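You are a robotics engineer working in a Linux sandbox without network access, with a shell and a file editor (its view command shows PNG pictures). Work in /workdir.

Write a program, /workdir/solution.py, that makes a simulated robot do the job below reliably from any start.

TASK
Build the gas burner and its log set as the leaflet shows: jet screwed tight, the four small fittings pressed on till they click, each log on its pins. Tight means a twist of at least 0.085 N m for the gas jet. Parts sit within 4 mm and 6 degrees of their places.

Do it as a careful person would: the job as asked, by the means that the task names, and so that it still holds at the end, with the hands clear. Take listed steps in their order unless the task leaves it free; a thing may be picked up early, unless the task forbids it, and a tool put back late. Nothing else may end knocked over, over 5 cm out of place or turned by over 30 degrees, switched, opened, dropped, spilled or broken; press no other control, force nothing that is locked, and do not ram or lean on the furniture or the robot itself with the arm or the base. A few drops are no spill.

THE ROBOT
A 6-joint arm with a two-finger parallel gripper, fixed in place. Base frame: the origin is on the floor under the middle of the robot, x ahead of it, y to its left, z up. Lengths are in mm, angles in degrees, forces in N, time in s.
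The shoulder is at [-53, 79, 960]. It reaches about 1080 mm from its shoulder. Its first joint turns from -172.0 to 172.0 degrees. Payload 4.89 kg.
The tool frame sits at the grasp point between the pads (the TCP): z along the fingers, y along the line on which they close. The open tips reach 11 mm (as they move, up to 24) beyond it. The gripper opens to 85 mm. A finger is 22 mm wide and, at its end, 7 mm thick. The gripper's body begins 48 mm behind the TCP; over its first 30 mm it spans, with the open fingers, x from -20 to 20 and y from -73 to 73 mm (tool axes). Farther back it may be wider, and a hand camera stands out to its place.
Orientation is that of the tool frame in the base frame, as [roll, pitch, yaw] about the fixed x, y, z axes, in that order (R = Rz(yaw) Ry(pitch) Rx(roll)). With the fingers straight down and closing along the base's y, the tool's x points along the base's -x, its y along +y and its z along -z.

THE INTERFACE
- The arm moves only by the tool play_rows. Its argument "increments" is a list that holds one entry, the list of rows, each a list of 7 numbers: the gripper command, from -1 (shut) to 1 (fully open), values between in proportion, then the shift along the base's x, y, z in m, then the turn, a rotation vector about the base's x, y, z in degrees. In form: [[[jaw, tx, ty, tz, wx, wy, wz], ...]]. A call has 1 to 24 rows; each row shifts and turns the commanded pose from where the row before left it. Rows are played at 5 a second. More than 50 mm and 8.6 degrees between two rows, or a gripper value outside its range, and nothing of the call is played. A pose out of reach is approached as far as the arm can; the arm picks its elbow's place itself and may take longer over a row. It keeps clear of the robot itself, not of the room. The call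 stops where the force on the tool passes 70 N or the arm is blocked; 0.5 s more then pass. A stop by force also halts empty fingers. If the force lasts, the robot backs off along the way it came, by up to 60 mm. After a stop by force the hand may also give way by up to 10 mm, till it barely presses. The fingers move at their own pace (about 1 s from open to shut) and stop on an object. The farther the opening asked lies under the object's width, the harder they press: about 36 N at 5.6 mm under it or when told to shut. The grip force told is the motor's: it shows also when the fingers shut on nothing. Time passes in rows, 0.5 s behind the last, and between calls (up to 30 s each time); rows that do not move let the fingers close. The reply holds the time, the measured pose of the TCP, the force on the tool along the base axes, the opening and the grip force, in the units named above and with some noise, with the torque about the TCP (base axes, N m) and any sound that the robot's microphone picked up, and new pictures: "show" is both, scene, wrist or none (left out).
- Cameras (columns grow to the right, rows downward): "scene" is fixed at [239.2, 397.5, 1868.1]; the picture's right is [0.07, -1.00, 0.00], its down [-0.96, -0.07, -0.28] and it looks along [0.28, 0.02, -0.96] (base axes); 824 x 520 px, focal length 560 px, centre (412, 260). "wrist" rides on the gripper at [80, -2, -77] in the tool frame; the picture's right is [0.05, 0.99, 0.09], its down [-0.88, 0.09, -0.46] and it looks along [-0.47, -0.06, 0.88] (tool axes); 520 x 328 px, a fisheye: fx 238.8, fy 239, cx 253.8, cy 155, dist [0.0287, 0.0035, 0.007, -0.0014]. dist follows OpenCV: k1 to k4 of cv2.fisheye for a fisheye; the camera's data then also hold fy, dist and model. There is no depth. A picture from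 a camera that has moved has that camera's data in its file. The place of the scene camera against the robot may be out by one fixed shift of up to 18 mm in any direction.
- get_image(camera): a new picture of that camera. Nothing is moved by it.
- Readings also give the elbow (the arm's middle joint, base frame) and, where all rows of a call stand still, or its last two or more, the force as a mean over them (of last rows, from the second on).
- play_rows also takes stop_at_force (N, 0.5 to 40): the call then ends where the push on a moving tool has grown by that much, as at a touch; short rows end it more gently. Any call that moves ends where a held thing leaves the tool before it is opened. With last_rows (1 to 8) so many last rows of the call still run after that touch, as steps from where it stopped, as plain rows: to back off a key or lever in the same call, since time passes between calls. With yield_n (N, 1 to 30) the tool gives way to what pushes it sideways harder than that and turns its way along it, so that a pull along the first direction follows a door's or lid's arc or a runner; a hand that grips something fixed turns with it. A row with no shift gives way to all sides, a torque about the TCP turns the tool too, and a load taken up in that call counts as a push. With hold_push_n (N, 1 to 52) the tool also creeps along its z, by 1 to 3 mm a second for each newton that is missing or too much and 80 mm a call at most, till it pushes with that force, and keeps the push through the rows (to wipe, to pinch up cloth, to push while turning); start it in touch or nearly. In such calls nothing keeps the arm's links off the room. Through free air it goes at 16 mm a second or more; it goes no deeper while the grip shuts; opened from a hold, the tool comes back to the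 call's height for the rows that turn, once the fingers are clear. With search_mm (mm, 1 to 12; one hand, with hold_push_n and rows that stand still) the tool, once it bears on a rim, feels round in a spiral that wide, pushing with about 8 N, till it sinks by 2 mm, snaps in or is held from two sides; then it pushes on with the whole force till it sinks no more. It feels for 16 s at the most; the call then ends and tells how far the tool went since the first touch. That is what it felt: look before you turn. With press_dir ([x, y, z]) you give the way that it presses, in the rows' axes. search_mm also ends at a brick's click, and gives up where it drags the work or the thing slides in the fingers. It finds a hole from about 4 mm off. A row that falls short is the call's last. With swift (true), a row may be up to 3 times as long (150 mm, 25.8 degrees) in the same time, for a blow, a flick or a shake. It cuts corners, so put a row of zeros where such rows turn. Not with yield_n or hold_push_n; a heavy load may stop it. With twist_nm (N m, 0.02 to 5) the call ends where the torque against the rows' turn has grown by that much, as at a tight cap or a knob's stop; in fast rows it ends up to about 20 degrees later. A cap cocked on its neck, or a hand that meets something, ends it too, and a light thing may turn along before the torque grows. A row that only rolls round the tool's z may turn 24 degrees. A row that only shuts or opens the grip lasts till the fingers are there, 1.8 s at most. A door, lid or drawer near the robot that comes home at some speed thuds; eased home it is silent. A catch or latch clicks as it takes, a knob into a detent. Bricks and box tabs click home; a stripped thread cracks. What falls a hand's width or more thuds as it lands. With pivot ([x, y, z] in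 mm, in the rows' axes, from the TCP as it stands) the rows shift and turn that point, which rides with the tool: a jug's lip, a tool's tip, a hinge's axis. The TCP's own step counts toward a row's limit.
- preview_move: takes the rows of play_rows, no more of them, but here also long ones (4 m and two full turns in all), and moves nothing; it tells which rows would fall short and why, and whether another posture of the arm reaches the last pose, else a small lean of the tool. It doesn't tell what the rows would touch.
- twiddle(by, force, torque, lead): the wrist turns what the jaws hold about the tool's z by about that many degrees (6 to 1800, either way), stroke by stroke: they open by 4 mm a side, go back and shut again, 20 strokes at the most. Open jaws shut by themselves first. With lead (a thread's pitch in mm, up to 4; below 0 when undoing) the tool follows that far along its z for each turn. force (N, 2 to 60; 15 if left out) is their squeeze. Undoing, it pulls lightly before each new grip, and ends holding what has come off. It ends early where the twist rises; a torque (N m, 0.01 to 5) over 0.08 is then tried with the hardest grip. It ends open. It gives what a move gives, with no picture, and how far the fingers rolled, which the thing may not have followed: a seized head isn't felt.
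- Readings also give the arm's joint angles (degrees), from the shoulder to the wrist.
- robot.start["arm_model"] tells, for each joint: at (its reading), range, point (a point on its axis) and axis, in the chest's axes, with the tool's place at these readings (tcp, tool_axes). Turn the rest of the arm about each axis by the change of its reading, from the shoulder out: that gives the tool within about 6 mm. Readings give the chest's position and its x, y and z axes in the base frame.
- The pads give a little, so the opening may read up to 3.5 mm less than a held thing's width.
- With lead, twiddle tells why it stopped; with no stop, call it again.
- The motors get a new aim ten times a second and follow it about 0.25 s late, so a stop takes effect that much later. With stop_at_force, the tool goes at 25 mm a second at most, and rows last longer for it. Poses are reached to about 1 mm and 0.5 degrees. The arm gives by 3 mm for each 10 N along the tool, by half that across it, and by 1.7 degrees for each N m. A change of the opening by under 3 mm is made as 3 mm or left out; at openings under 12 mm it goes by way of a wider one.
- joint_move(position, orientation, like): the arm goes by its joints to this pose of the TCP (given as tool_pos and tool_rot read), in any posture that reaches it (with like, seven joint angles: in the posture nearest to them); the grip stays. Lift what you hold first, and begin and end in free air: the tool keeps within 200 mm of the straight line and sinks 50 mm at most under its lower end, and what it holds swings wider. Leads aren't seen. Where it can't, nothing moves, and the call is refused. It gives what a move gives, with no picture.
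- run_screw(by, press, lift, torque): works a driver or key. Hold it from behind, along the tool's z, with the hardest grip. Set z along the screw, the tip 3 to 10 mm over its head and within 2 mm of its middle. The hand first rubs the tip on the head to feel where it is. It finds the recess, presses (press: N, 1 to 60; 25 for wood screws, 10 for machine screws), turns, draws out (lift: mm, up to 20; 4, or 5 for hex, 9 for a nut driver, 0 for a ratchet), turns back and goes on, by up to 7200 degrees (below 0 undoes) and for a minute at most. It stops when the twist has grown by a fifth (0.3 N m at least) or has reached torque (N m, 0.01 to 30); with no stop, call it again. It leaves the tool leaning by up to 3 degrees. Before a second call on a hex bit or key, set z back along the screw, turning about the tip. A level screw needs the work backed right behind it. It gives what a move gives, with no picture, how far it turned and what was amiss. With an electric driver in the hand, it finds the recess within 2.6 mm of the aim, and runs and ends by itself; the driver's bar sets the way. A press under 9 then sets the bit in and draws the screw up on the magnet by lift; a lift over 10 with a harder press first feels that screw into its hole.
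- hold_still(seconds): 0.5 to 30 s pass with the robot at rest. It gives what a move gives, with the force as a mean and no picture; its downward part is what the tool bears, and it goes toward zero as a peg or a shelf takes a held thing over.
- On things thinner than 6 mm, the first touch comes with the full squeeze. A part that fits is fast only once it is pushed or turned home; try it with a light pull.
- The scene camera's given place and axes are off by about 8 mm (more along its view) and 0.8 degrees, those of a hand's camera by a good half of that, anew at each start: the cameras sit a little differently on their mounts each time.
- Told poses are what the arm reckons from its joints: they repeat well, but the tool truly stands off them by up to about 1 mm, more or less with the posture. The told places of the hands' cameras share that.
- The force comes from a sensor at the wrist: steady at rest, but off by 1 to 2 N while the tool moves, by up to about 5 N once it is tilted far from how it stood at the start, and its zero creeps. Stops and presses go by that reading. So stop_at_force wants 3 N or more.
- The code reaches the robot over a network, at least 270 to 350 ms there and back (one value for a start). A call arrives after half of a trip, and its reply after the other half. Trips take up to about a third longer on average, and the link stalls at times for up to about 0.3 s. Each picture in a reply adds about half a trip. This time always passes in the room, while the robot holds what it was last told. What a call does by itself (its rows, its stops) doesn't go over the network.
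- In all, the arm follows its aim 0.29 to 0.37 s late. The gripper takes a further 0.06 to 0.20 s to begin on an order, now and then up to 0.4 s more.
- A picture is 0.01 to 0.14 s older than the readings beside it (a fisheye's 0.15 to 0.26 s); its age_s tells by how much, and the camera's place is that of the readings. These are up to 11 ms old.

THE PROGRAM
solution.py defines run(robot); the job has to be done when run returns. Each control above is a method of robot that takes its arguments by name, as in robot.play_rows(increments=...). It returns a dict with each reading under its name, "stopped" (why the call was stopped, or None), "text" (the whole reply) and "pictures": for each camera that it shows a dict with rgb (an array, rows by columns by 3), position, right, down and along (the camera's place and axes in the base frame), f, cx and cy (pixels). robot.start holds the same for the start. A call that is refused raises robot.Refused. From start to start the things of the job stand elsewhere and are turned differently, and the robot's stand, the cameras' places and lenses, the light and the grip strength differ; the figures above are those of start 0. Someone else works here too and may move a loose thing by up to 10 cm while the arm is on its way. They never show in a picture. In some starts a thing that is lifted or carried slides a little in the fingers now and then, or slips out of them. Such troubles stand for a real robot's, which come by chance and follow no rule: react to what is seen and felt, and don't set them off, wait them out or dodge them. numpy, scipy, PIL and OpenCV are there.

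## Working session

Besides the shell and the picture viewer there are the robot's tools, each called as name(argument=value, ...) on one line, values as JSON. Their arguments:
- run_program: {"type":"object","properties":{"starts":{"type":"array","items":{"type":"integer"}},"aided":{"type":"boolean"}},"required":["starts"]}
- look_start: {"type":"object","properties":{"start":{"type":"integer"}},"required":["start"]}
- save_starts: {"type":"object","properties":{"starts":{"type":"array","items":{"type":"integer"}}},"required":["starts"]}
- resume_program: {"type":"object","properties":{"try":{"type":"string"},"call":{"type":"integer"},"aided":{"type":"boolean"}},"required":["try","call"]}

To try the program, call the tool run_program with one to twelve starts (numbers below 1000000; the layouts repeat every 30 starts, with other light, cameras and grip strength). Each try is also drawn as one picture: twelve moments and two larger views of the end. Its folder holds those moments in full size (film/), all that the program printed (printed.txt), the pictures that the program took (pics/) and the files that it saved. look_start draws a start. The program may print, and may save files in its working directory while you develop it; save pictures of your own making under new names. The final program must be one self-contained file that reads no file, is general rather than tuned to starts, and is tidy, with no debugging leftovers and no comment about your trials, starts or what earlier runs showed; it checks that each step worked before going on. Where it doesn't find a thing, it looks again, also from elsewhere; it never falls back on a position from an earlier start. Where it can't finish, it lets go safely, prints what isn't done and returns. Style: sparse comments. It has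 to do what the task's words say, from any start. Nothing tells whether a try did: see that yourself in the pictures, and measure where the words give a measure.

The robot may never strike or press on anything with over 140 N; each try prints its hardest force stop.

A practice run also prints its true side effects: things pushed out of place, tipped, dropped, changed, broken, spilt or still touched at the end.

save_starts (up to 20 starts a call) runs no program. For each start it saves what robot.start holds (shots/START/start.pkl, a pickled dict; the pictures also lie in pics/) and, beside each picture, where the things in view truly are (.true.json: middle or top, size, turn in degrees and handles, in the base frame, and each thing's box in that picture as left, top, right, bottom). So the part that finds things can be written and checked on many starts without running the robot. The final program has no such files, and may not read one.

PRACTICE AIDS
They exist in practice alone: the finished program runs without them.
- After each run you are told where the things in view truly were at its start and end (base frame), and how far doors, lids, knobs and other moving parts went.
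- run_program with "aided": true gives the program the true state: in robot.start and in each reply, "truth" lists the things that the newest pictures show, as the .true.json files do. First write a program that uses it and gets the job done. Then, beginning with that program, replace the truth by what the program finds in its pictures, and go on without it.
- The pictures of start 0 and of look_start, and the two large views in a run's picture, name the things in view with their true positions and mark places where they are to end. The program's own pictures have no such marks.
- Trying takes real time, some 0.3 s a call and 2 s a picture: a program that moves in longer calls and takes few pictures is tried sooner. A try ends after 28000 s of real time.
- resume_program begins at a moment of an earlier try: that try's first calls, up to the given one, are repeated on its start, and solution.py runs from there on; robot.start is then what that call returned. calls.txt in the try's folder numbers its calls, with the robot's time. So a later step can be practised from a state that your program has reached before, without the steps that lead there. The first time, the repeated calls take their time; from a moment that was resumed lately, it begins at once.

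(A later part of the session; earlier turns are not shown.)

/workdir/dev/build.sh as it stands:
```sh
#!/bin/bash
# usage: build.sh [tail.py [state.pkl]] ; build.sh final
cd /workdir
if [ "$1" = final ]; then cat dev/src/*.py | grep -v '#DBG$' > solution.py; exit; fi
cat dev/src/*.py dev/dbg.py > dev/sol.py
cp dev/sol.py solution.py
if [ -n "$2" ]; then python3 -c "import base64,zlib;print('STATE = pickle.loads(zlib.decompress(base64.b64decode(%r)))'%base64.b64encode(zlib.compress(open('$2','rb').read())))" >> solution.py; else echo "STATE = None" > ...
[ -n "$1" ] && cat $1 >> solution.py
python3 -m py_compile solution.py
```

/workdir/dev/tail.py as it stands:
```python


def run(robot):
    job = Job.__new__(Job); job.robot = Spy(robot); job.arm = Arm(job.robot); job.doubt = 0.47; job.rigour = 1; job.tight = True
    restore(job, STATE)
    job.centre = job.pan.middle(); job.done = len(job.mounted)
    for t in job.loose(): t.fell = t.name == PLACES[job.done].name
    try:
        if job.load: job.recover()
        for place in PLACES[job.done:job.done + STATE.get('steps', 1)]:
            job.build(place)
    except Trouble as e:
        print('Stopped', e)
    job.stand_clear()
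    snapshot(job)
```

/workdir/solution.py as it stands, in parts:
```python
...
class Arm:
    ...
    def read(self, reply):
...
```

run_program(starts=[492,493,494,495,496,497,498,499,500,501,502,503], aided=true)

```text
start 492: the program ran to its end; ended at 1250 s after 537 calls; force stops 0; side effects: none; picture: runs/085_start492/film.png
truly, at the start (base frame, mm): burner bar middle [431.0, 757.0, 753.0], turned 42.0 degrees; grate bar middle [892.0, 477.0, 777.0], turned -163.0 degrees; grate bar middle [685.0, 310.0, 777.0], turned 6.0 degrees; oak log middle [291.0, 705.0, 762.0], turned 55.0 degrees; ash log middle [274.0, 954.0, 762.0], turned -92.0 degrees; birch log middle [736.0, 394.0, 750.0], turned -53.0 degrees; charred log middle [823.0, 416.0, 750.0], turned -45.0 degrees; birch log middle [740.0, 211.0, 750.0], turned 37.0 degrees; gas jet middle [952.0, 338.0, 747.0], turned 59.0 degrees; pilot hood middle [657.0, 660.0, 747.0], turned 20.0 degrees; spark electrode middle [880.0, 272.0, 746.0], turned 29.0 degrees; flame sensor middle [869.0, 156.0, 745.0], turned 66.0 degrees; igniter button middle [548.0, 271.0, 748.0], turned -102.0 degrees; burner pan middle [515.0, 520.0, 763.0], turned -42.0 degrees; wooden rest middle [442.0, 745.0, 742.0], turned -41.0 degrees
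truly, at the end (base frame, mm): burner bar middle [524.0, 535.0, 783.0], turned -42.0 degrees; grate bar middle [586.0, 480.0, 793.0], turned -41.0 degrees; grate bar middle [466.0, 586.0, 793.0], turned -41.0 degrees; oak log middle [556.0, 567.0, 834.0], turned -42.0 degrees; ash log middle [496.0, 500.0, 834.0], turned 139.0 degrees; birch log middle [467.0, 586.0, 856.0], turned -106.0 degrees; charred log middle [525.0, 534.0, 856.0], turned 49.0 degrees; birch log middle [585.0, 481.0, 856.0], turned 24.0 degrees; pilot hood middle [394.0, 512.0, 776.0], turned 154.0 degrees; spark electrode middle [427.0, 482.0, 778.0], turned -89.0 degrees; flame sensor middle [461.0, 452.0, 780.0], turned -86.0 degrees; igniter button middle [540.0, 382.0, 768.0], turned 67.0 degrees; burner pan middle [515.0, 520.0, 763.0], turned -42.0 degrees; wooden rest middle [442.0, 745.0, 742.0], turned -41.0 degrees; leaflet middle [770.0, 798.0, 870.0], turned -42.0 degrees
gas jet: tightened with 0.30 N m
The burner and its log set are built.

start 493: the program ran to its end; ended at 1102 s after 478 calls; force stops 0; side effects: none; picture: runs/085_start493/film.png
truly, at the start (base frame, mm): burner bar middle [414.0, 654.0, 746.0], turned 40.0 degrees; grate bar middle [826.0, 402.0, 770.0], turned 59.0 degrees; grate bar middle [685.0, 131.0, 770.0], turned -63.0 degrees; oak log middle [347.0, 740.0, 756.0], turned 41.0 degrees; ash log middle [259.0, 877.0, 756.0], turned -28.0 degrees; birch log middle [801.0, 221.0, 743.0], turned 148.0 degrees; charred log middle [721.0, 50.0, 743.0], turned -8.0 degrees; birch log middle [856.0, 261.0, 743.0], turned -50.0 degrees; gas jet middle [584.0, 152.0, 741.0], turned -81.0 degrees; pilot hood middle [703.0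, 351.0, 740.0], turned 34.0 degrees; spark electrode middle [820.0, 72.0, 740.0], turned -14.0 degrees; flame sensor middle [446.0, 273.0, 738.0], turned -65.0 degrees; igniter button middle [615.0, 285.0, 742.0], turned 59.0 degrees
truly, at the end (base frame, mm): burner bar middle [533.0, 482.0, 776.0], turned -51.0 degrees; grate bar middle [483.0, 542.0, 786.0], turned -51.0 degrees; grate bar middle [584.0, 417.0, 786.0], turned 129.0 degrees; oak log middle [569.0, 508.0, 828.0], turned 129.0 degrees; ash log middle [499.0, 451.0, 828.0], turned 129.0 degrees; birch log middle [485.0, 541.0, 849.0], turned -116.0 degrees; charred log middle [534.0, 479.0, 849.0], turned 39.0 degrees; birch log middle [584.0, 418.0, 849.0], turned -166.0 degrees; pilot hood middle [400.0, 480.0, 769.0], turned 144.0 degrees; spark electrode middle [428.0, 445.0, 771.0], turned -66.0 degrees; flame sensor middle [456.0, 410.0, 773.0], turned -70.0 degrees; igniter button middle [523.0, 328.0, 762.0], turned 132.0 degrees; burner pan middle [520.0, 468.0, 756.0], turned -51.0 degrees; wooden rest middle [430.0, 685.0, 735.0], turned -42.0 degrees; leaflet middle [697.0, 739.0, 864.0], turned -49.0 degrees
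gas jet: tightened with 0.29 N m
The burner and its log set are built.

start 494: the program ran to its end; ended at 1030 s after 457 calls; force stops 0; side effects: none; picture: runs/085_start494/film.png
truly, at the start (base frame, mm): burner bar middle [365.0, 673.0, 752.0], turned 44.0 degrees; grate bar middle [849.0, 483.0, 778.0], turned 22.0 degrees; grate bar middle [586.0, 253.0, 778.0], turned 11.0 degrees; oak log middle [162.0, 841.0, 764.0], turned 35.0 degrees; ash log middle [222.0, 719.0, 764.0], turned 57.0 degrees; birch log middle [700.0, 218.0, 751.0], turned 35.0 degrees; charred log middle [828.0, 187.0, 751.0], turned -150.0 degrees; birch log middle [787.0, 364.0, 751.0], turned -50.0 degrees; gas jet middle [594.0, 678.0, 749.0], turned -93.0 degrees; pilot hood middle [719.0, 447.0, 748.0], turned 105.0 degrees; spark electrode middle [655.0, 348.0, 748.0], turned 101.0 degrees; flame sensor middle [378.0, 438.0, 746.0], turned -77.0 degrees; igniter button middle [701.0, 519.0, 750.0], turned -31.0 degrees; burner pan middle [487.0, 533.0, 764.0], turned -47.0 degrees
truly, at the end (base frame, mm): burner bar middle [497.0, 547.0, 784.0], turned -47.0 degrees; grate bar middle [554.0, 487.0, 794.0], turned 133.0 degrees; grate bar middle [445.0, 603.0, 794.0], turned 133.0 degrees; oak log middle [532.0, 576.0, 836.0], turned -47.0 degrees; ash log middle [466.0, 514.0, 836.0], turned 133.0 degrees; birch log middle [553.0, 487.0, 857.0], turned 18.0 degrees; charred log middle [500.0, 545.0, 857.0], turned 43.0 degrees; birch log middle [446.0, 603.0, 857.0], turned 68.0 degrees; pilot hood middle [365.0, 536.0, 777.0], turned 162.0 degrees; spark electrode middle [396.0, 503.0, 779.0], turned -43.0 degrees; flame sensor middle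 [427.0, 470.0, 781.0], turned -68.0 degrees; igniter button middle [499.0, 394.0, 770.0], turned 29.0 degrees; burner pan middle [487.0, 533.0, 764.0], turned -47.0 degrees; wooden rest middle [340.0, 729.0, 743.0], turned -20.0 degrees; leaflet middle [729.0, 787.0, 872.0], turned -51.0 degrees
gas jet: tightened with 0.25 N m
The burner and its log set are built.

start 495: the program ran to its end; ended at 1104 s after 463 calls; force stops 0; side effects: none; picture: runs/085_start495/film.png
truly, at the start (base frame, mm): burner bar middle [813.0, 68.0, 764.0], turned -24.0 degrees; grate bar middle [483.0, -315.0, 788.0], turned -113.0 degrees; grate bar middle [438.0, -394.0, 788.0], turned -123.0 degrees; oak log middle [942.0, 84.0, 773.0], turned -19.0 degrees; ash log middle [1004.0, 298.0, 773.0], turned -2.0 degrees; birch log middle [358.0, -540.0, 761.0], turned -114.0 degrees; charred log middle [638.0, -587.0, 761.0], turned 89.0 degrees; birch log middle [572.0, -419.0, 761.0], turned -129.0 degrees; gas jet middle [709.0, -366.0, 758.0], turned -4.0 degrees; pilot hood middle [627.0, -438.0, 758.0], turned -174.0 degrees; spark electrode middle [848.0, -221.0, 757.0], turned 97.0 degrees; flame sensor middle [750.0, -427.0, 756.0], turned -4.0 degrees; igniter button middle [513.0, -131.0, 759.0], turned 40.0 degrees; wooden rest middle [816.0, 56.0, 753.0], turned -116.0 degrees; burner pan middle [713.0, -137.0, 774.0], turned -106.0 degrees
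truly, at the end (base frame, mm): burner bar middle [731.0, -140.0, 794.0], turned -106.0 degrees; grate bar middle [751.0, -65.0, 804.0], turned -106.0 degrees; grate bar middle [708.0, -219.0, 804.0], turned -106.0 degrees; oak log middle [773.0, -154.0, 845.0], turned -105.0 degrees; ash log middle [686.0, -130.0, 845.0], turned -105.0 degrees; birch log middle [709.0, -218.0, 867.0], turned -40.0 degrees; charred log middle [731.0, -142.0, 867.0], turned 164.0 degrees; birch log middle [752.0, -66.0, 867.0], turned 9.0 degrees; pilot hood middle [652.0, -32.0, 787.0], turned 85.0 degrees; spark electrode middle [640.0, -76.0, 789.0], turned -106.0 degrees; flame sensor middle [628.0, -119.0, 791.0], turned -166.0 degrees; igniter button middle [600.0, -220.0, 779.0], turned 101.0 degrees; burner pan middle [713.0, -137.0, 774.0], turned -106.0 degrees; wooden rest middle [816.0, 56.0, 753.0], turned -116.0 degrees; leaflet middle [1063.0, -250.0, 882.0], turned -123.0 degrees
gas jet: tightened with 0.37 N m
The burner and its log set are built.

start 496: the program ran to its end; ended at 1101 s after 479 calls; force stops 0; side effects: none; picture: runs/085_start496/film.png
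truly, at the start (base frame, mm): burner bar middle [393.0, 725.0, 759.0], turned 38.0 degrees; grate bar middle [701.0, 342.0, 783.0], turned 117.0 degrees; grate bar middle [715.0, 283.0, 783.0], turned -58.0 degrees; oak log middle [397.0, 853.0, 768.0], turned 33.0 degrees; ash log middle [168.0, 814.0, 768.0], turned -157.0 degrees; birch log middle [848.0, 224.0, 756.0], turned -38.0 degrees; charred log middle [891.0, 531.0, 756.0], turned -15.0 degrees; birch log middle [869.0, 383.0, 756.0], turned -48.0 degrees; gas jet middle [596.0, 290.0, 753.0], turned 171.0 degrees; pilot hood middle [404.0, 404.0, 752.0], turned -40.0 degrees; spark electrode middle [769.0, 485.0, 752.0], turned 19.0 degrees; flame sensor middle [524.0, 295.0, 751.0], turned 131.0 degrees; igniter button middle [717.0, 200.0, 754.0], turned 39.0 degrees
truly, at the end (base frame, mm): burner bar middle [549.0, 541.0, 789.0], turned -59.0 degrees; grate bar middle [510.0, 607.0, 799.0], turned -59.0 degrees; grate bar middle [591.0, 470.0, 799.0], turned 121.0 degrees; oak log middle [589.0, 562.0, 840.0], turned 121.0 degrees; ash log middle [512.0, 515.0, 840.0], turned -59.0 degrees; birch log middle [591.0, 471.0, 862.0], turned 6.0 degrees; charred log middle [551.0, 539.0, 862.0], turned -149.0 degrees; birch log middle [510.0, 606.0, 862.0], turned 56.0 degrees; pilot hood middle [417.0, 558.0, 782.0], turned 151.0 degrees; spark electrode middle [440.0, 519.0, 784.0], turned -44.0 degrees; flame sensor middle [464.0, 481.0, 786.0], turned -74.0 degrees; igniter button middle [518.0, 391.0, 774.0], turned 52.0 degrees; burner pan middle [535.0, 530.0, 769.0], turned -59.0 degrees; wooden rest middle [386.0, 744.0, 748.0], turned -57.0 degrees; leaflet middle [763.0, 851.0, 876.0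], turned -48.0 degrees
gas jet: tightened with 0.24 N m
The burner and its log set are built.

start 497: the program ran to its end; ended at 1074 s after 454 calls; force stops 0; side effects: none; picture: runs/085_start497/film.png
truly, at the start (base frame, mm): burner bar middle [301.0, 605.0, 749.0], turned 69.0 degrees; grate bar middle [637.0, 267.0, 773.0], turned -34.0 degrees; grate bar middle [736.0, 278.0, 773.0], turned 138.0 degrees; oak log middle [170.0, 732.0, 758.0], turned -146.0 degrees; ash log middle [210.0, 580.0, 758.0], turned -118.0 degrees; birch log middle [858.0, 520.0, 746.0], turned -19.0 degrees; charred log middle [787.0, 90.0, 746.0], turned 134.0 degrees; birch log middle [864.0, 254.0, 746.0], turned 119.0 degrees; gas jet middle [742.0, 525.0, 743.0], turned 74.0 degrees; pilot hood middle [570.0, 284.0, 743.0], turned -50.0 degrees; spark electrode middle [599.0, 614.0, 742.0], turned 52.0 degrees; flame sensor middle [686.0, 414.0, 741.0], turned 9.0 degrees; igniter button middle [521.0, 279.0, 744.0], turned -105.0 degrees; wooden rest middle [302.0, 591.0, 738.0], turned -37.0 degrees
truly, at the end (base frame, mm): burner bar middle [492.0, 503.0, 779.0], turned -36.0 degrees; grate bar middle [430.0, 549.0, 789.0], turned 144.0 degrees; grate bar middle [558.0, 454.0, 789.0], turned -37.0 degrees; oak log middle [521.0, 538.0, 830.0], turned 143.0 degrees; ash log middle [467.0, 466.0, 830.0], turned 144.0 degrees; birch log middle [430.0, 548.0, 852.0], turned -102.0 degrees; charred log middle [494.0, 502.0, 852.0], turned -126.0 degrees; birch log middle [557.0, 455.0, 852.0], turned 29.0 degrees; pilot hood middle [364.0, 468.0, 772.0], turned 158.0 degrees; spark electrode middle [400.0, 442.0, 774.0], turned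 -96.0 degrees; flame sensor middle [436.0, 415.0, 776.0], turned -80.0 degrees; igniter button middle [520.0, 352.0, 765.0], turned -96.0 degrees; burner pan middle [483.0, 487.0, 759.0], turned -37.0 degrees; wooden rest middle [302.0, 591.0, 738.0], turned -37.0 degrees; leaflet middle [595.0, 823.0, 867.0], turned -46.0 degrees
gas jet: tightened with 0.23 N m
The burner and its log set are built.

start 498: the program ran to its end; ended at 1105 s after 480 calls; force stops 0; side effects: none; picture: runs/085_start498/film.png
truly, at the start (base frame, mm): burner bar middle [252.0, 752.0, 749.0], turned 64.0 degrees; grate bar middle [559.0, 347.0, 773.0], turned -42.0 degrees; grate bar middle [21.0, 855.0, 773.0], turned -28.0 degrees; oak log middle [175.0, 797.0, 759.0], turned 57.0 degrees; ash log middle [784.0, 365.0, 759.0], turned 127.0 degrees; birch log middle [695.0, 267.0, 746.0], turned 123.0 degrees; charred log middle [838.0, 602.0, 746.0], turned 119.0 degrees; birch log middle [713.0, 654.0, 746.0], turned 39.0 degrees; gas jet middle [586.0, 499.0, 744.0], turned 100.0 degrees; pilot hood middle [316.0, 457.0, 743.0], turned 118.0 degrees; spark electrode middle [375.0, 416.0, 743.0], turned -116.0 degrees; flame sensor middle [515.0, 708.0, 741.0], turned 129.0 degrees; igniter button middle [490.0, 382.0, 745.0], turned 133.0 degrees
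truly, at the end (base frame, mm): burner bar middle [412.0, 618.0, 779.0], turned -36.0 degrees; grate bar middle [350.0, 663.0, 789.0], turned -36.0 degrees; grate bar middle [479.0, 570.0, 789.0], turned 144.0 degrees; oak log middle [440.0, 653.0, 831.0], turned -36.0 degrees; ash log middle [388.0, 581.0, 831.0], turned -36.0 degrees; birch log middle [479.0, 571.0, 852.0], turned 29.0 degrees; charred log middle [414.0, 617.0, 852.0], turned -126.0 degrees; birch log middle [350.0, 663.0, 852.0], turned 80.0 degrees; pilot hood middle [285.0, 582.0, 772.0], turned 160.0 degrees; spark electrode middle [321.0, 556.0, 774.0], turned -34.0 degrees; flame sensor middle [358.0, 529.0, 776.0], turned -66.0 degrees; igniter button middle [443.0, 468.0, 765.0], turned -154.0 degrees; burner pan middle [404.0, 602.0, 759.0], turned -36.0 degrees; wooden rest middle [255.0, 767.0, 738.0], turned -35.0 degrees; leaflet middle [529.0, 900.0, 867.0], turned -30.0 degrees
gas jet: tightened with 0.27 N m
The burner and its log set are built.

start 499: the program ran to its end; ended at 1159 s after 518 calls; force stops 0; side effects: none; picture: runs/085_start499/film.png
truly, at the start (base frame, mm): burner bar middle [337.0, 788.0, 761.0], turned 53.0 degrees; grate bar middle [662.0, 330.0, 784.0], turned -32.0 degrees; grate bar middle [807.0, 340.0, 784.0], turned -136.0 degrees; oak log middle [147.0, 861.0, 770.0], turned 60.0 degrees; ash log middle [247.0, 812.0, 770.0], turned -114.0 degrees; birch log middle [719.0, 229.0, 757.0], turned 70.0 degrees; charred log middle [751.0, 583.0, 757.0], turned 21.0 degrees; birch log middle [829.0, 397.0, 757.0], turned -46.0 degrees; gas jet middle [570.0, 275.0, 755.0], turned -17.0 degrees; pilot hood middle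 [536.0, 367.0, 754.0], turned 24.0 degrees; spark electrode middle [604.0, 355.0, 754.0], turned 126.0 degrees; flame sensor middle [472.0, 401.0, 752.0], turned -61.0 degrees; igniter button middle [788.0, 223.0, 756.0], turned 44.0 degrees; burner pan middle [484.0, 616.0, 770.0], turned -45.0 degrees
truly, at the end (base frame, mm): burner bar middle [495.0, 631.0, 790.0], turned -45.0 degrees; grate bar middle [438.0, 685.0, 800.0], turned 135.0 degrees; grate bar middle [553.0, 573.0, 800.0], turned 136.0 degrees; oak log middle [527.0, 660.0, 842.0], turned 136.0 degrees; ash log middle [464.0, 596.0, 842.0], turned -45.0 degrees; birch log middle [552.0, 574.0, 863.0], turned -159.0 degrees; charred log middle [495.0, 628.0, 863.0], turned -135.0 degrees; birch log middle [439.0, 684.0, 863.0], turned -109.0 degrees; pilot hood middle [362.0, 614.0, 783.0], turned 165.0 degrees; spark electrode middle [394.0, 583.0, 785.0], turned -44.0 degrees; flame sensor middle [426.0, 551.0, 787.0], turned -66.0 degrees; igniter button middle [501.0, 477.0, 776.0], turned 118.0 degrees; burner pan middle [484.0, 616.0, 770.0], turned -45.0 degrees; wooden rest middle [368.0, 805.0, 749.0], turned -40.0 degrees; leaflet middle [708.0, 881.0, 878.0], turned -47.0 degrees
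gas jet: tightened with 0.31 N m
The burner and its log set are built.

start 500: the program ran to its end; ended at 1234 s after 502 calls; force stops 0; side effects: none; picture: runs/085_start500/film.png
truly, at the start (base frame, mm): burner bar middle [351.0, 685.0, 761.0], turned 48.0 degrees; grate bar middle [646.0, 249.0, 784.0], turned 54.0 degrees; grate bar middle [293.0, 874.0, 784.0], turned -16.0 degrees; oak log middle [306.0, 732.0, 770.0], turned 44.0 degrees; ash log middle [763.0, 375.0, 770.0], turned 49.0 degrees; birch log middle [787.0, 152.0, 757.0], turned -7.0 degrees; charred log middle [968.0, 304.0, 757.0], turned -160.0 degrees; birch log middle [720.0, 592.0, 757.0], turned 132.0 degrees; gas jet middle [888.0, 408.0, 755.0], turned -10.0 degrees; pilot hood middle [387.0, 460.0, 754.0], turned -98.0 degrees; spark electrode middle [830.0, 279.0, 754.0], turned -45.0 degrees; flame sensor middle [993.0, 482.0, 753.0], turned 114.0 degrees; igniter button middle [661.0, 338.0, 756.0], turned 137.0 degrees
truly, at the end (base frame, mm): burner bar middle [532.0, 559.0, 791.0], turned -45.0 degrees; grate bar middle [478.0, 614.0, 800.0], turned -45.0 degrees; grate bar middle [590.0, 500.0, 800.0], turned -45.0 degrees; oak log middle [566.0, 588.0, 842.0], turned 135.0 degrees; ash log middle [502.0, 525.0, 842.0], turned -46.0 degrees; birch log middle [589.0, 500.0, 863.0], turned 20.0 degrees; charred log middle [534.0, 557.0, 863.0], turned 44.0 degrees; birch log middle [479.0, 613.0, 863.0], turned -110.0 degrees; pilot hood middle [400.0, 544.0, 784.0], turned 150.0 degrees; spark electrode middle [432.0, 512.0, 786.0], turned -46.0 degrees; flame sensor middle [464.0, 480.0, 788.0], turned 64.0 degrees; igniter button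 middle [537.0, 406.0, 776.0], turned 108.0 degrees; burner pan middle [522.0, 545.0, 770.0], turned -45.0 degrees; wooden rest middle [347.0, 681.0, 749.0], turned -45.0 degrees; leaflet middle [727.0, 843.0, 878.0], turned -43.0 degrees
gas jet: tightened with 0.29 N m
The burner and its log set are built.

start 501: the program ran to its end; ended at 1232 s after 541 calls; force stops 0; side effects: none; picture: runs/085_start501/film.png
truly, at the start (base frame, mm): burner bar middle [418.0, 620.0, 745.0], turned 41.0 degrees; grate bar middle [684.0, 111.0, 770.0], turned 108.0 degrees; grate bar middle [772.0, 12.0, 770.0], turned 100.0 degrees; oak log middle [354.0, 703.0, 756.0], turned 23.0 degrees; ash log middle [322.0, 893.0, 756.0], turned -13.0 degrees; birch log middle [862.0, 346.0, 743.0], turned -123.0 degrees; charred log middle [774.0, 288.0, 743.0], turned 106.0 degrees; birch log middle [724.0, 618.0, 743.0], turned 168.0 degrees; gas jet middle [827.0, 148.0, 741.0], turned 23.0 degrees; pilot hood middle [981.0, 256.0, 740.0], turned 8.0 degrees; spark electrode middle [879.0, 228.0, 740.0], turned 137.0 degrees; flame sensor middle [866.0, 425.0, 738.0], turned 27.0 degrees; igniter button middle [721.0, 531.0, 742.0], turned 50.0 degrees; burner pan middle [560.0, 458.0, 756.0], turned -59.0 degrees; wooden rest middle [411.0, 643.0, 735.0], turned -70.0 degrees
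truly, at the end (base frame, mm): burner bar middle [574.0, 468.0, 776.0], turned -59.0 degrees; grate bar middle [534.0, 535.0, 786.0], turned 121.0 degrees; grate bar middle [616.0, 398.0, 786.0], turned -59.0 degrees; oak log middle [613.0, 490.0, 828.0], turned 121.0 degrees; ash log middle [537.0, 443.0, 828.0], turned -59.0 degrees; birch log middle [616.0, 399.0, 849.0], turned -174.0 degrees; charred log middle [575.0, 466.0, 849.0], turned 31.0 degrees; birch log middle [534.0, 534.0, 849.0], turned -124.0 degrees; pilot hood middle [442.0, 486.0, 769.0], turned 150.0 degrees; spark electrode middle [466.0, 447.0, 771.0], turned -59.0 degrees; flame sensor middle [489.0, 409.0, 773.0], turned -105.0 degrees; igniter button middle [543.0, 319.0, 762.0], turned 9.0 degrees; burner pan middle [560.0, 458.0, 756.0], turned -59.0 degrees; wooden rest middle [411.0, 643.0, 735.0], turned -70.0 degrees
gas jet: tightened with 0.22 N m
The burner and its log set are built.

start 502: the program ran to its end; ended at 1119 s after 478 calls; force stops 0; side effects: none; picture: runs/085_start502/film.png
truly, at the start (base frame, mm): burner bar middle [417.0, 608.0, 756.0], turned 35.0 degrees; grate bar middle [577.0, 206.0, 780.0], turned -32.0 degrees; grate bar middle [647.0, 124.0, 780.0], turned -48.0 degrees; oak log middle [316.0, 808.0, 765.0], turned 50.0 degrees; ash log middle [436.0, 737.0, 765.0], turned 23.0 degrees; birch log middle [825.0, 230.0, 753.0], turned 131.0 degrees; charred log middle [734.0, 1.0, 753.0], turned -152.0 degrees; birch log middle [933.0, 278.0, 753.0], turned 2.0 degrees; gas jet middle [764.0, 401.0, 750.0], turned -33.0 degrees; pilot hood middle [687.0, 295.0, 749.0], turned 10.0 degrees; spark electrode middle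 [371.0, 408.0, 749.0], turned -49.0 degrees; flame sensor middle [665.0, 558.0, 748.0], turned 12.0 degrees; igniter button middle [753.0, 512.0, 751.0], turned -105.0 degrees; wooden rest middle [406.0, 609.0, 745.0], turned -51.0 degrees; burner pan middle [556.0, 451.0, 766.0], turned -57.0 degrees
truly, at the end (base frame, mm): burner bar middle [569.0, 463.0, 786.0], turned -57.0 degrees; grate bar middle [526.0, 528.0, 796.0], turned -57.0 degrees; grate bar middle [614.0, 394.0, 796.0], turned 123.0 degrees; oak log middle [607.0, 486.0, 837.0], turned -57.0 degrees; ash log middle [532.0, 437.0, 837.0], turned -57.0 degrees; birch log middle [527.0, 528.0, 859.0], turned 58.0 degrees; charred log middle [570.0, 461.0, 859.0], turned 33.0 degrees; birch log middle [613.0, 395.0, 859.0], turned 8.0 degrees; pilot hood middle [437.0, 475.0, 779.0], turned 152.0 degrees; spark electrode middle [461.0, 437.0, 781.0], turned -72.0 degrees; flame sensor middle [486.0, 399.0, 783.0], turned -102.0 degrees; igniter button middle [543.0, 312.0, 771.0], turned 31.0 degrees; burner pan middle [556.0, 451.0, 766.0], turned -57.0 degrees; wooden rest middle [406.0, 608.0, 745.0], turned -51.0 degrees; leaflet middle [874.0, 566.0, 873.0], turned -59.0 degrees
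gas jet: tightened with 0.45 N m
The burner and its log set are built.

start 503: the program ran to its end; ended at 1190 s after 497 calls; force stops 0; side effects: none; picture: runs/085_start503/film.png
truly, at the start (base frame, mm): burner bar middle [247.0, 611.0, 764.0], turned 42.0 degrees; grate bar middle [77.0, 763.0, 788.0], turned -150.0 degrees; grate bar middle [741.0, 566.0, 788.0], turned 51.0 degrees; oak log middle [220.0, 686.0, 773.0], turned 40.0 degrees; ash log middle [721.0, 278.0, 773.0], turned 130.0 degrees; birch log middle [851.0, 121.0, 761.0], turned -122.0 degrees; charred log middle [755.0, 395.0, 761.0], turned 139.0 degrees; birch log middle [876.0, 313.0, 761.0], turned 23.0 degrees; gas jet middle [552.0, 272.0, 758.0], turned 64.0 degrees; pilot hood middle [680.0, 223.0, 758.0], turned 70.0 degrees; spark electrode middle [637.0, 576.0, 757.0], turned 82.0 degrees; flame sensor middle [819.0, 432.0, 756.0], turned 112.0 degrees; igniter button middle [575.0, 679.0, 759.0], turned 13.0 degrees; burner pan middle [475.0, 505.0, 774.0], turned -53.0 degrees
truly, at the end (base frame, mm): burner bar middle [488.0, 518.0, 794.0], turned -53.0 degrees; grate bar middle [538.0, 452.0, 804.0], turned 127.0 degrees; grate bar middle [441.0, 580.0, 804.0], turned 127.0 degrees; oak log middle [525.0, 543.0, 845.0], turned -53.0 degrees; ash log middle [453.0, 489.0, 845.0], turned -53.0 degrees; birch log middle [537.0, 453.0, 867.0], turned 13.0 degrees; charred log middle [489.0, 515.0, 867.0], turned -143.0 degrees; birch log middle [442.0, 579.0, 867.0], turned 62.0 degrees; pilot hood middle [355.0, 521.0, 787.0], turned 162.0 degrees; spark electrode middle [382.0, 485.0, 789.0], turned -53.0 degrees; flame sensor middle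 [409.0, 449.0, 791.0], turned -96.0 degrees; igniter button middle [473.0, 366.0, 779.0], turned -162.0 degrees; burner pan middle [475.0, 505.0, 774.0], turned -53.0 degrees; wooden rest middle [295.0, 646.0, 753.0], turned -38.0 degrees; leaflet middle [683.0, 798.0, 881.0], turned -36.0 degrees
gas jet: tightened with 0.27 N m
The burner and its log set are built.
```

```bash
cd /workdir; dev/sum.sh 085
```

```text
== 085_start492 f ga bu pi f sp f fl ig gr f gr.52 as oa bi bi ch JUDGE ok 2.10
== 085_start493 ga bu pi f sp fl ig gr gr.52 as oa bi bi ch JUDGE ok 1.61
== 085_start494 (reg@41 0.56) (reg@45 0.61) ga bu pi sp fl ig gr.50 gr (last@316 0.47) as oa bi bi ch JUDGE ok 1.68
== 085_start495 ga bu pi sp f fl (spot@249 0.0) ig gr gr as oa bi bi ch JUDGE ok 1.70
== 085_start496 ga bu pi f sp fl ig gr gr as oa bi bi ch JUDGE ok 1.36
== 085_start497 (reg@44 0.59) ga bu pi f sp f fl ig gr.54 gr as oa bi bi ch JUDGE ok 1.76
== 085_start498 ga f bu pi sp fl ig gr gr as oa.71 bi bi RAKE@443 ch JUDGE ok 1.88
== 085_start499 gax2 f bu pi sp fl ig gr.48 gr as (reg@419 0.61) oa bi bi ch JUDGE ok 1.85
== 085_start500 f ga f bu pi sp RAKE@216 RAKE@223 (spot@234 0.54) f fl ig gr gr as oa bi bi ch JUDGE ok 2.08
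== 085_start501 ga f bu pi sp f fl ig gr gr (spot@377 0.53) f as oa bi bi (last@505 0.12) ch JUDGE ok 1.73
== 085_start502 ga bu pi sp f fl (reg@259 0.63) (reg@261 0.64) (reg@264 0.56) ig gr gr as oa bi bi ch JUDGE ok 1.76
== 085_start503 ga bu pi f sp f fl ig gr gr as oa bi bi ch JUDGE ok 1.41
```

```bash
cd /workdir; dev/build.sh final; python3 -m py_compile solution.py && echo compiled; wc solution.py; awk 'length>120{print FILENAME": "FNR": "length}' solution.py; grep -n "DBG\|note(\|snapshot\|keep(\|draw(\|Spy\|open(\|pickle\|truth\|sleep\|hold_still" solution.py; python3 -m pyflakes solution.py 2>&1 | head; python3 - <<'E'
import ast,re,collections
src=open('/workdir/solution.py').read(); t=ast.parse(src)
words=collections.Counter(re.findall(r'[A-Za-z_]\w*',src))
for n in ast.walk(t):
    if isinstance(n,(ast.FunctionDef,ast.ClassDef)) and words[n.name]<2: print('unused def',n.name)
    if isinstance(n,ast.FunctionDef):
        st={x.id for x in ast.walk(n) if isinstance(x,ast.Name) and isinstance(x.ctx,ast.Store)}|{a.arg for a in n.args.args}
        ld={x.id for x in ast.walk(n) if isinstance(x,ast.Name) and isinstance(x.ctx,ast.Load)}
        u=st-ld-{'_','self'}
        if u: print(n.name,u)
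for n in t.body:
    if isinstance(n,ast.Assign):
        for x in ast.walk(n.targets[0]):
            if isinstance(x,ast.Name) and words[x.id]<2: print('unused const',x.id)
    if isinstance(n,(ast.Import,ast.ImportFrom)):
        for a in n.names:
            if words[a.asname or a.name]<2: print('unused import',a.name)
E
grep -n "#" solution.py | grep -v -- "-----" | cut -c1-150
```

```text
compiled
 1927 11723 90990 solution.py
python3.13: No module named pyflakes
unused def run
517:# Mean and spread of log brightness against the table, and of log red/green and green/blue against the pan.
561:            # The table top is smooth, bark is not.
616:# Allowance for the parts whose colour is close to the table's.
618:# The ways in which a part may lie, the usual one first.
777:    # A glint may pass for an edge, so a poor fit is begun anew from round about.
797:            # Upside down a part has the same outline, and is told only by its bore.
869:# Postures of which the arm has fallen short.
1074:# Width between the pads, the point to hold, and how far below it the fingertips may reach.
1144:            # The fingertips must not reach far past the foot of a part that is to be stood up.
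1236:# Radius of each arc from which the table is surveyed, and the side to which the camera is turned on it.
1491:# A part's place in the pan's frame, and how far above it the part is clear of its pins.
1506:# Shifts and turns, in the tool's axes, by which a part may have slid between the pads.
1547:            # Drawn off level, the upper finger tips the bar onto its next face.
1572:            # The fingers may have shut on the top of a part that has come down.
1647:        # A part that has rolled over is turned back in steps.
1746:# The fingers' opening, and the height on a fitting at which their tips bear when they press it on.
1748:# Offsets along and across the pads at which a part is tried; before each zero it is aligned anew.
```

```bash
cd /workdir; grep -v '#DBG$' dev/src/04_finding.py | sed -n '88,350p'
```

```text
def disc(centre, radius):
    return np.array([centre[:2] + radius * heading(a)[:2] for a in range(0, 360, 30)])


def resting(name, R):
    """The pose of a part that is turned by R, lies on the plane z = 0 and has its middle over the origin."""
    shape = SHAPES[name]
    return pose([*-(R @ shape.middle)[:2], -(shape.points @ R.T)[:, 2].min()], R)


SQUAT = 'gas jet', 'igniter button'
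SLENDER = 'pilot hood', 'spark electrode', 'flame sensor'
SMALL = SQUAT + SLENDER
TOP_LOGS = 'birch log', 'charred log'
# Allowance for the parts whose colour is close to the table's.
FAINT = {'ash log': 1.4, 'birch log': 1.2}
# The ways in which a part may lie, the usual one first.
LIES = {
    'gas jet': [np.eye(3), ry(90)],
    'igniter button': [np.eye(3), ry(90), ry(180)],
    'pilot hood': [ry(89), np.eye(3)],
    'spark electrode': [ry(90), np.eye(3)],
    'flame sensor': [ry(101), np.eye(3)],
    'grate bar': [np.eye(3), rx(98)],
    'burner bar': [rx(a) for a in (0, 90, -90, 180)],
    'oak log': [rx(a) for a in (0, 48, 90, 126)],
    'ash log': [rx(a) for a in (0, 52, 90, 123)],
    'birch log': [rx(a) for a in (0, 52, 90, 129)],
    'charred log': [rx(a) for a in (0, 52, 90, 129)],
}


def propped(thing):
    """Whether a part may rest on something other than the table."""
    return thing.name == 'burner bar' or thing.fell and thing.name not in SMALL


def roll_of(thing):
    """How far a log or the burner bar has rolled over."""
    angle = np.degrees(np.arctan2(thing.T[2, 1], thing.T[2, 2]))
    return angle if abs(angle) > 30 and thing.name not in (*SMALL, 'grate bar') else 0


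def upper_side(thing, view):
    """The brightness along the middle of a long part's upper side, by the millimetre."""
    x, y = np.meshgrid(np.arange(-38.0, 39), np.arange(-7.0, 8))
    points = apply(thing.T, np.dstack([x, y, np.full(x.shape, thing.shape.box[1, 2])]))
    return cv2.GaussianBlur(sample(view.shades, view.project(points))[..., 0], (0, 0), 1)


def bark(thing, view):
    strip = upper_side(thing, view)
    strip = strip - strip.mean(0) - strip.mean(1, keepdims=True) + strip.mean()
    return strip / (norm(strip) + 1e-9)


def shows_ports(thing, view):
    """Whether the burner bar's upper side has a row of ports, 6 mm apart."""
    strip = np.diff(upper_side(thing, view))
    return abs(np.mean(strip * np.exp(2j * np.pi * np.arange(strip.shape[1]) / 6), axis=1)).max() > 0.007


@lru_cache(None)
def stencils(name, way, step):
    """Height of a part's widest section, and for each yaw that section and the rim round it."""
    lie = resting(name, LIES.get(name, [np.eye(3)])[way])
    shape = Thing(name, lie).shape.core()
    n = int((norm(apply(lie, shape.points)[:, :2], axis=1).max() * 1.12 + 12) / step)
    grid = np.dstack(np.meshgrid(*[np.arange(-n, n + 1) * step] * 2))

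    def section(T, height):
        return shape.holds(apply(inverse(T), np.dstack([grid, np.full(grid.shape[:2], height)])))

    heights = np.arange(1.5, 54, 2)
    areas = np.array([section(lie, h).sum() for h in heights])
    height = heights[areas > 0.98 * areas.max()].mean()
    span = 360 if abs(lie[2, 2]) < 0.9 or name == 'burner bar' else 1 if name in SMALL else 180
    out = []
    for yaw in np.arange(0, span, 15 if name in SMALL else 5):
        inside = section(pose(R=rz(yaw)) @ lie, height)
        away = cv2.distanceTransform(np.uint8(~inside), cv2.DIST_L2, 5) * step
        depth = cv2.distanceTransform(np.uint8(inside), cv2.DIST_L2, 5).max() * step
        rim = (away > 3 + 0.06 * depth) & (away < 10 + 0.2 * depth)
        out.append((pose(R=rz(yaw)) @ lie, np.float32(inside / inside.sum()), np.float32(rim / rim.sum())))
    return height, out


def match(chart, name, way, floor, layer, count=3):
    """Candidate poses of a part; layer(height) tells where it looks like the part and like its surroundings."""
    height, turns = stencils(name, way, chart.step)
    like, unlike = cv2.split(layer(floor + height))
    best, which = np.full(like.shape, -9, np.float32), np.zeros(like.shape, int)
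    for k, (_, inside, rim) in enumerate(turns):
        score = cv2.filter2D(like, -1, inside, borderType=0) + cv2.filter2D(unlike, -1, rim, borderType=0)
        which[score > best] = k
        best = np.maximum(best, score)
    for at, score in chart.peaks(best, count, max(12, 0.3 * SHAPES[name].radius)):
        yield shifted(turns[which[at]][0], [*chart.xy[at], floor]), score


def find_pan(views, centre):
    """The pan's pose and the camera's error, from a dark grey oblong on a light, warm ground."""
    chart, images = Chart(disc(centre, 450), 6, 150), []
    for view in views:
        warm = view.shades @ np.float32([1, 1.5, 1.5])
        warm = np.clip(warm - np.percentile(warm[::2, ::2][view.mask() > 0], 70), -1, 0)
        images.append(np.dstack([-warm, warm]))
    masks = [v.mask() for v in views]
    found = []
    for T, _ in match(chart, 'burner pan', 0, centre[2], lambda z: chart.lay(views, images, masks, z)):
        for flip in (0, 180):
            found.append(calibrate(T @ pose(R=rz(flip)), views, np.eye(4)))
    return max(found, key=lambda f: f[2])


class Table:
    """The table top's height and outline, and the wall along its far edge."""

    def __init__(self, pan, views, palette):
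        self.height, chart = pan[2, 3], Chart(disc(pan[:3, 3], 950), 5)
        bare = chart.lay(views, [palette.chance(v, 'table') for v in views], [v.mask() for v in views], self.height)
        solid = cv2.morphologyEx(np.uint8(bare[..., 0] > 0.7), cv2.MORPH_OPEN, np.ones((5, 5)))
        _, labels, stats, _ = cv2.connectedComponentsWithStats(cv2.dilate(solid, np.ones((9, 9))))
        top = (labels == 1 + stats[1:, 4].argmax()) & (solid > 0)
        self.area = cv2.convexHull(np.float32(chart.xy[top]))[:, 0]
        a, b, c, _ = cv2.boxPoints(cv2.minAreaRect(self.area))
        back = unit(min(a - b, c - b, key=norm))
        back *= np.sign(back @ ((a + c) / 2 - SHOULDER[:2]))
        self.wall = np.r_[back, 0], (self.area @ back).max()

    def inset(self, thing):
        points = apply(thing.T, list(itertools.product(*thing.shape.box.T)))
        return min(cv2.pointPolygonTest(self.area, (float(x), float(y)), True) for x, y, _ in points)


def patches(name, views, palette, table, others):
    """Candidate poses of a large thing, from the patch that it hides of the table top."""
    chart = Chart(table.area, 5, 60)
    images = [1 - 2 * palette.chance(v, 'table') for v in views]
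    hidden = chart.lay(views, images, [v.mask(others) for v in views], table.height)[..., 0] * chart.within
    return [T for T, _ in match(chart, name, 0, table.height, lambda z: np.dstack([hidden, -hidden]))]


def find_leaflet(pan, views, palette, table):
    found = []
    for T in patches('leaflet', views, palette, table, [(pan.shape, pan.T)]):
        thing = Thing('leaflet', T)
        if T[:3, 1] @ (thing.middle() - SHOULDER) < 0:
            thing.spin(180)
        found.append((thing, settle(thing, views, (), 20, (9, 6, 4, 3, 2, 1.5))))
    return max(found, key=lambda f: f[1])[0]


def settle(thing, views, others=(), spread=6.0, reaches=(4, 3, 2, 1.5), shifts=()):
    """Refines the pose of a thing that lies still; returns the share of its outline that agrees."""
    tipping = (3, 4, 1.5) if propped(thing) and len(views) > 1 else (0.05, 0.05, 0.05)
    nudges = np.diag([1, 1, 0, 0, 0, 4])[[0, 1, 5] if thing.name in SMALL else [0]]
    thing.T, agree = fit_pose(thing.shape, thing.T, views, (spread, spread, *tipping, 10), others,
                              rz(bearing(thing.T[:3, 0])), reaches, starts=[d * n for d in shifts for n in nudges])
    return agree


def spins(name, T):
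    """Turns of a lying part that its stencil hardly tells apart."""
    if abs(T[2, 2]) < 0.9:
        return range(0, 360, 30 if name in SQUAT else 180)
    return {'burner bar': (0, 180), 'gas jet': (0, 20, 40)}.get(name, (0,))


def try_out(thing, views, others):
    """Settles a rough candidate; returns the share of its outline that agrees."""
    close, rough = len(views) < 6, thing.T
    if thing.name not in SMALL:
        return settle(thing, views, others, 6, (7, 5, 3, 2, 1.5), (-5, 5, -10, 10, -16, 16) * close)
    agree = settle(thing, views, others, 6, (6, 4, 3, 2, 1.5))
    # A glint may pass for an edge, so a poor fit is begun anew from round about.
    for T in (thing.T, rough) * close:
        twin = Thing(thing.name, T, thing.fell)
        if agree < 0.85 and (again := settle(twin, views, others, 3, (3, 2, 1.5), (-2, 2))) > agree:
            thing.T, agree = twin.T, again
    return agree


def find(name, views, palette, floor, area, known, ways=(0,), fell=False, ground='table'):
    """The likeliest place of a part among what the known things leave uncovered, and its worth."""
    shape, others = SHAPES[name], [(t.shape, t.T) for t in known]
    chart = Chart(area, 2 if name in SMALL else 3.5, shape.radius)
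    floor += 2 * (name == 'burner bar')
    masks, images = [v.mask(others) for v in views], []
    for view in views:
        own, bare = palette.chance(view, shape.tone), palette.chance(view, ground)
        images.append(np.dstack([own - bare, 0.5 * bare - own]))
    best = None, 0
    for way in ways:
        for T, score in match(chart, name, way, floor, lambda z: chart.lay(views, images, masks, z), 5):
            # Upside down a part has the same outline, and is told only by its bore.
            score *= 1.08 if name in SMALL and T[2, 2] < -0.9 else FAINT.get(name, 1)
            if score < max(0.2, best[1]):
                break
            for angle in spins(name, T):
                thing = Thing(name, T, fell)
                thing.spin(angle)
                best = max(best, (thing, score * try_out(thing, views, others)), key=lambda b: b[1])
    return best


@lru_cache(None)
def feelers(name):
    """Points within a part and as many just round it, from its middle."""
    shape = Thing(name, pose(R=rx(90))).shape.core()
    points = np.random.default_rng(0).uniform(shape.box[0] - 14, shape.box[1] + 14, (20000, 3))
    away = KDTree(shape.skin()).query(points)[0] * ~shape.holds(points)
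    return np.vstack([points[away == 0][:100], points[abs(away - 10) < 4][:100]]) - SHAPES[name].middle


def tumbled(chart, name, lie, floor, volume, count=3):
    """Candidate poses of a part that is raised and tipped from a lie; volume tells where its colour is seen."""
    rng, origin, middle = np.random.default_rng(0), np.r_[chart.xy[0, 0], floor], SHAPES[name].middle
    low = apply(resting(name, lie), middle)[2]

    def axes(x):
        return Rotation.from_euler('xyz', x[..., 3:], degrees=True).as_matrix() @ lie

    def rate(x):
        cells = np.rint((x[:, :3, None] + axes(x) @ feelers(name).T) / chart.step).astype(int)
        seen = volume.flat[np.ravel_multi_index(cells.swapaxes(0, 1)[::-1], volume.shape, 'clip')]
        unlikely = 0.02 * np.maximum(low - x[:, 2], 0) + ((x[:, 3:5] / 150) ** 2).sum(1)
        return seen.reshape(len(x), 2, -1).mean(2) @ (1, -1) - unlikely

    odds = np.float64(volume[int(low / chart.step):][:8].max(0) ** 4 * chart.within).ravel() + 1e-9
    x = rng.uniform((-15, -15, low, -28, -28, 0), (15, 15, low + 45, 28, 28, 360), (15000, 6))
    x[:, :2] += rng.choice(chart.xy.reshape(-1, 2), len(x), p=odds / odds.sum()) - origin[:2]
    score = rate(x)
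    for kept, stride in zip(np.geomspace(2500, 150, 50), np.geomspace(8, 1, 50)):
        top = np.argsort(-score)[:int(kept)]
        tried = x[top] + rng.normal(0, stride, (len(top), 6))
        gain = np.maximum(rate(tried) - score[top], 0)
        x, score = np.where(gain[:, None] > 0, tried, x[top]), score[top] + gain
    for _ in range(count):
        best = x[score.argmax()]
        if score.max() > 0.2:
            yield pose(origin + best[:3], axes(best)) @ pose(-middle), score.max()
        score[norm(x[:, :3] - best[:3], axis=1) < 10] = 0


def rummage(name, views, palette, floor, area, fixed, known, guesses):
    """The likeliest pose of a large part that may have fallen across other things, and its worth."""
    shape, others = SHAPES[name], [(t.shape, t.T) for t in fixed]
    chart, masks = Chart(area, 3.5, shape.radius), [v.mask([(t.shape, t.T) for t in known]) for v in views]
    images = [palette.chance(v, shape.tone) * (1 - palette.chance(v, 'pan') / 2) for v in views]
    volume = np.array([chart.lay(views, images, masks, floor + h)[..., 0] for h in np.arange(0, 140, chart.step)])
    rough, found = [(T, 0.3) for T in guesses], []
    for lie in LIES[name]:
        rough += [(T @ pose(shape.middle, turn(angle * lie[2])) @ pose(-shape.middle), score)
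                  for T, score in tumbled(chart, name, lie, floor, volume) for angle in spins(name, T)]
    for T, score in rough:
        thing = Thing(name, T, True)
        thing.T, agree = fit_pose(thing.shape, T, views, (6, 6, 6, 12, 5, 5), others, T[:3, :3], (7, 5, 3, 2, 1.5),
                                  starts=np.outer((-7, 7, -15, 15), np.eye(6)[0]))
        found.append((thing, (0.5 + score) * agree ** 2))
    return max(found, key=lambda f: f[1])
```

```bash
cd /workdir; cp solution.py dev/final_086.py; md5sum solution.py
```

```text
0e2741317464f780f0584622c0f1c18e  solution.py
```

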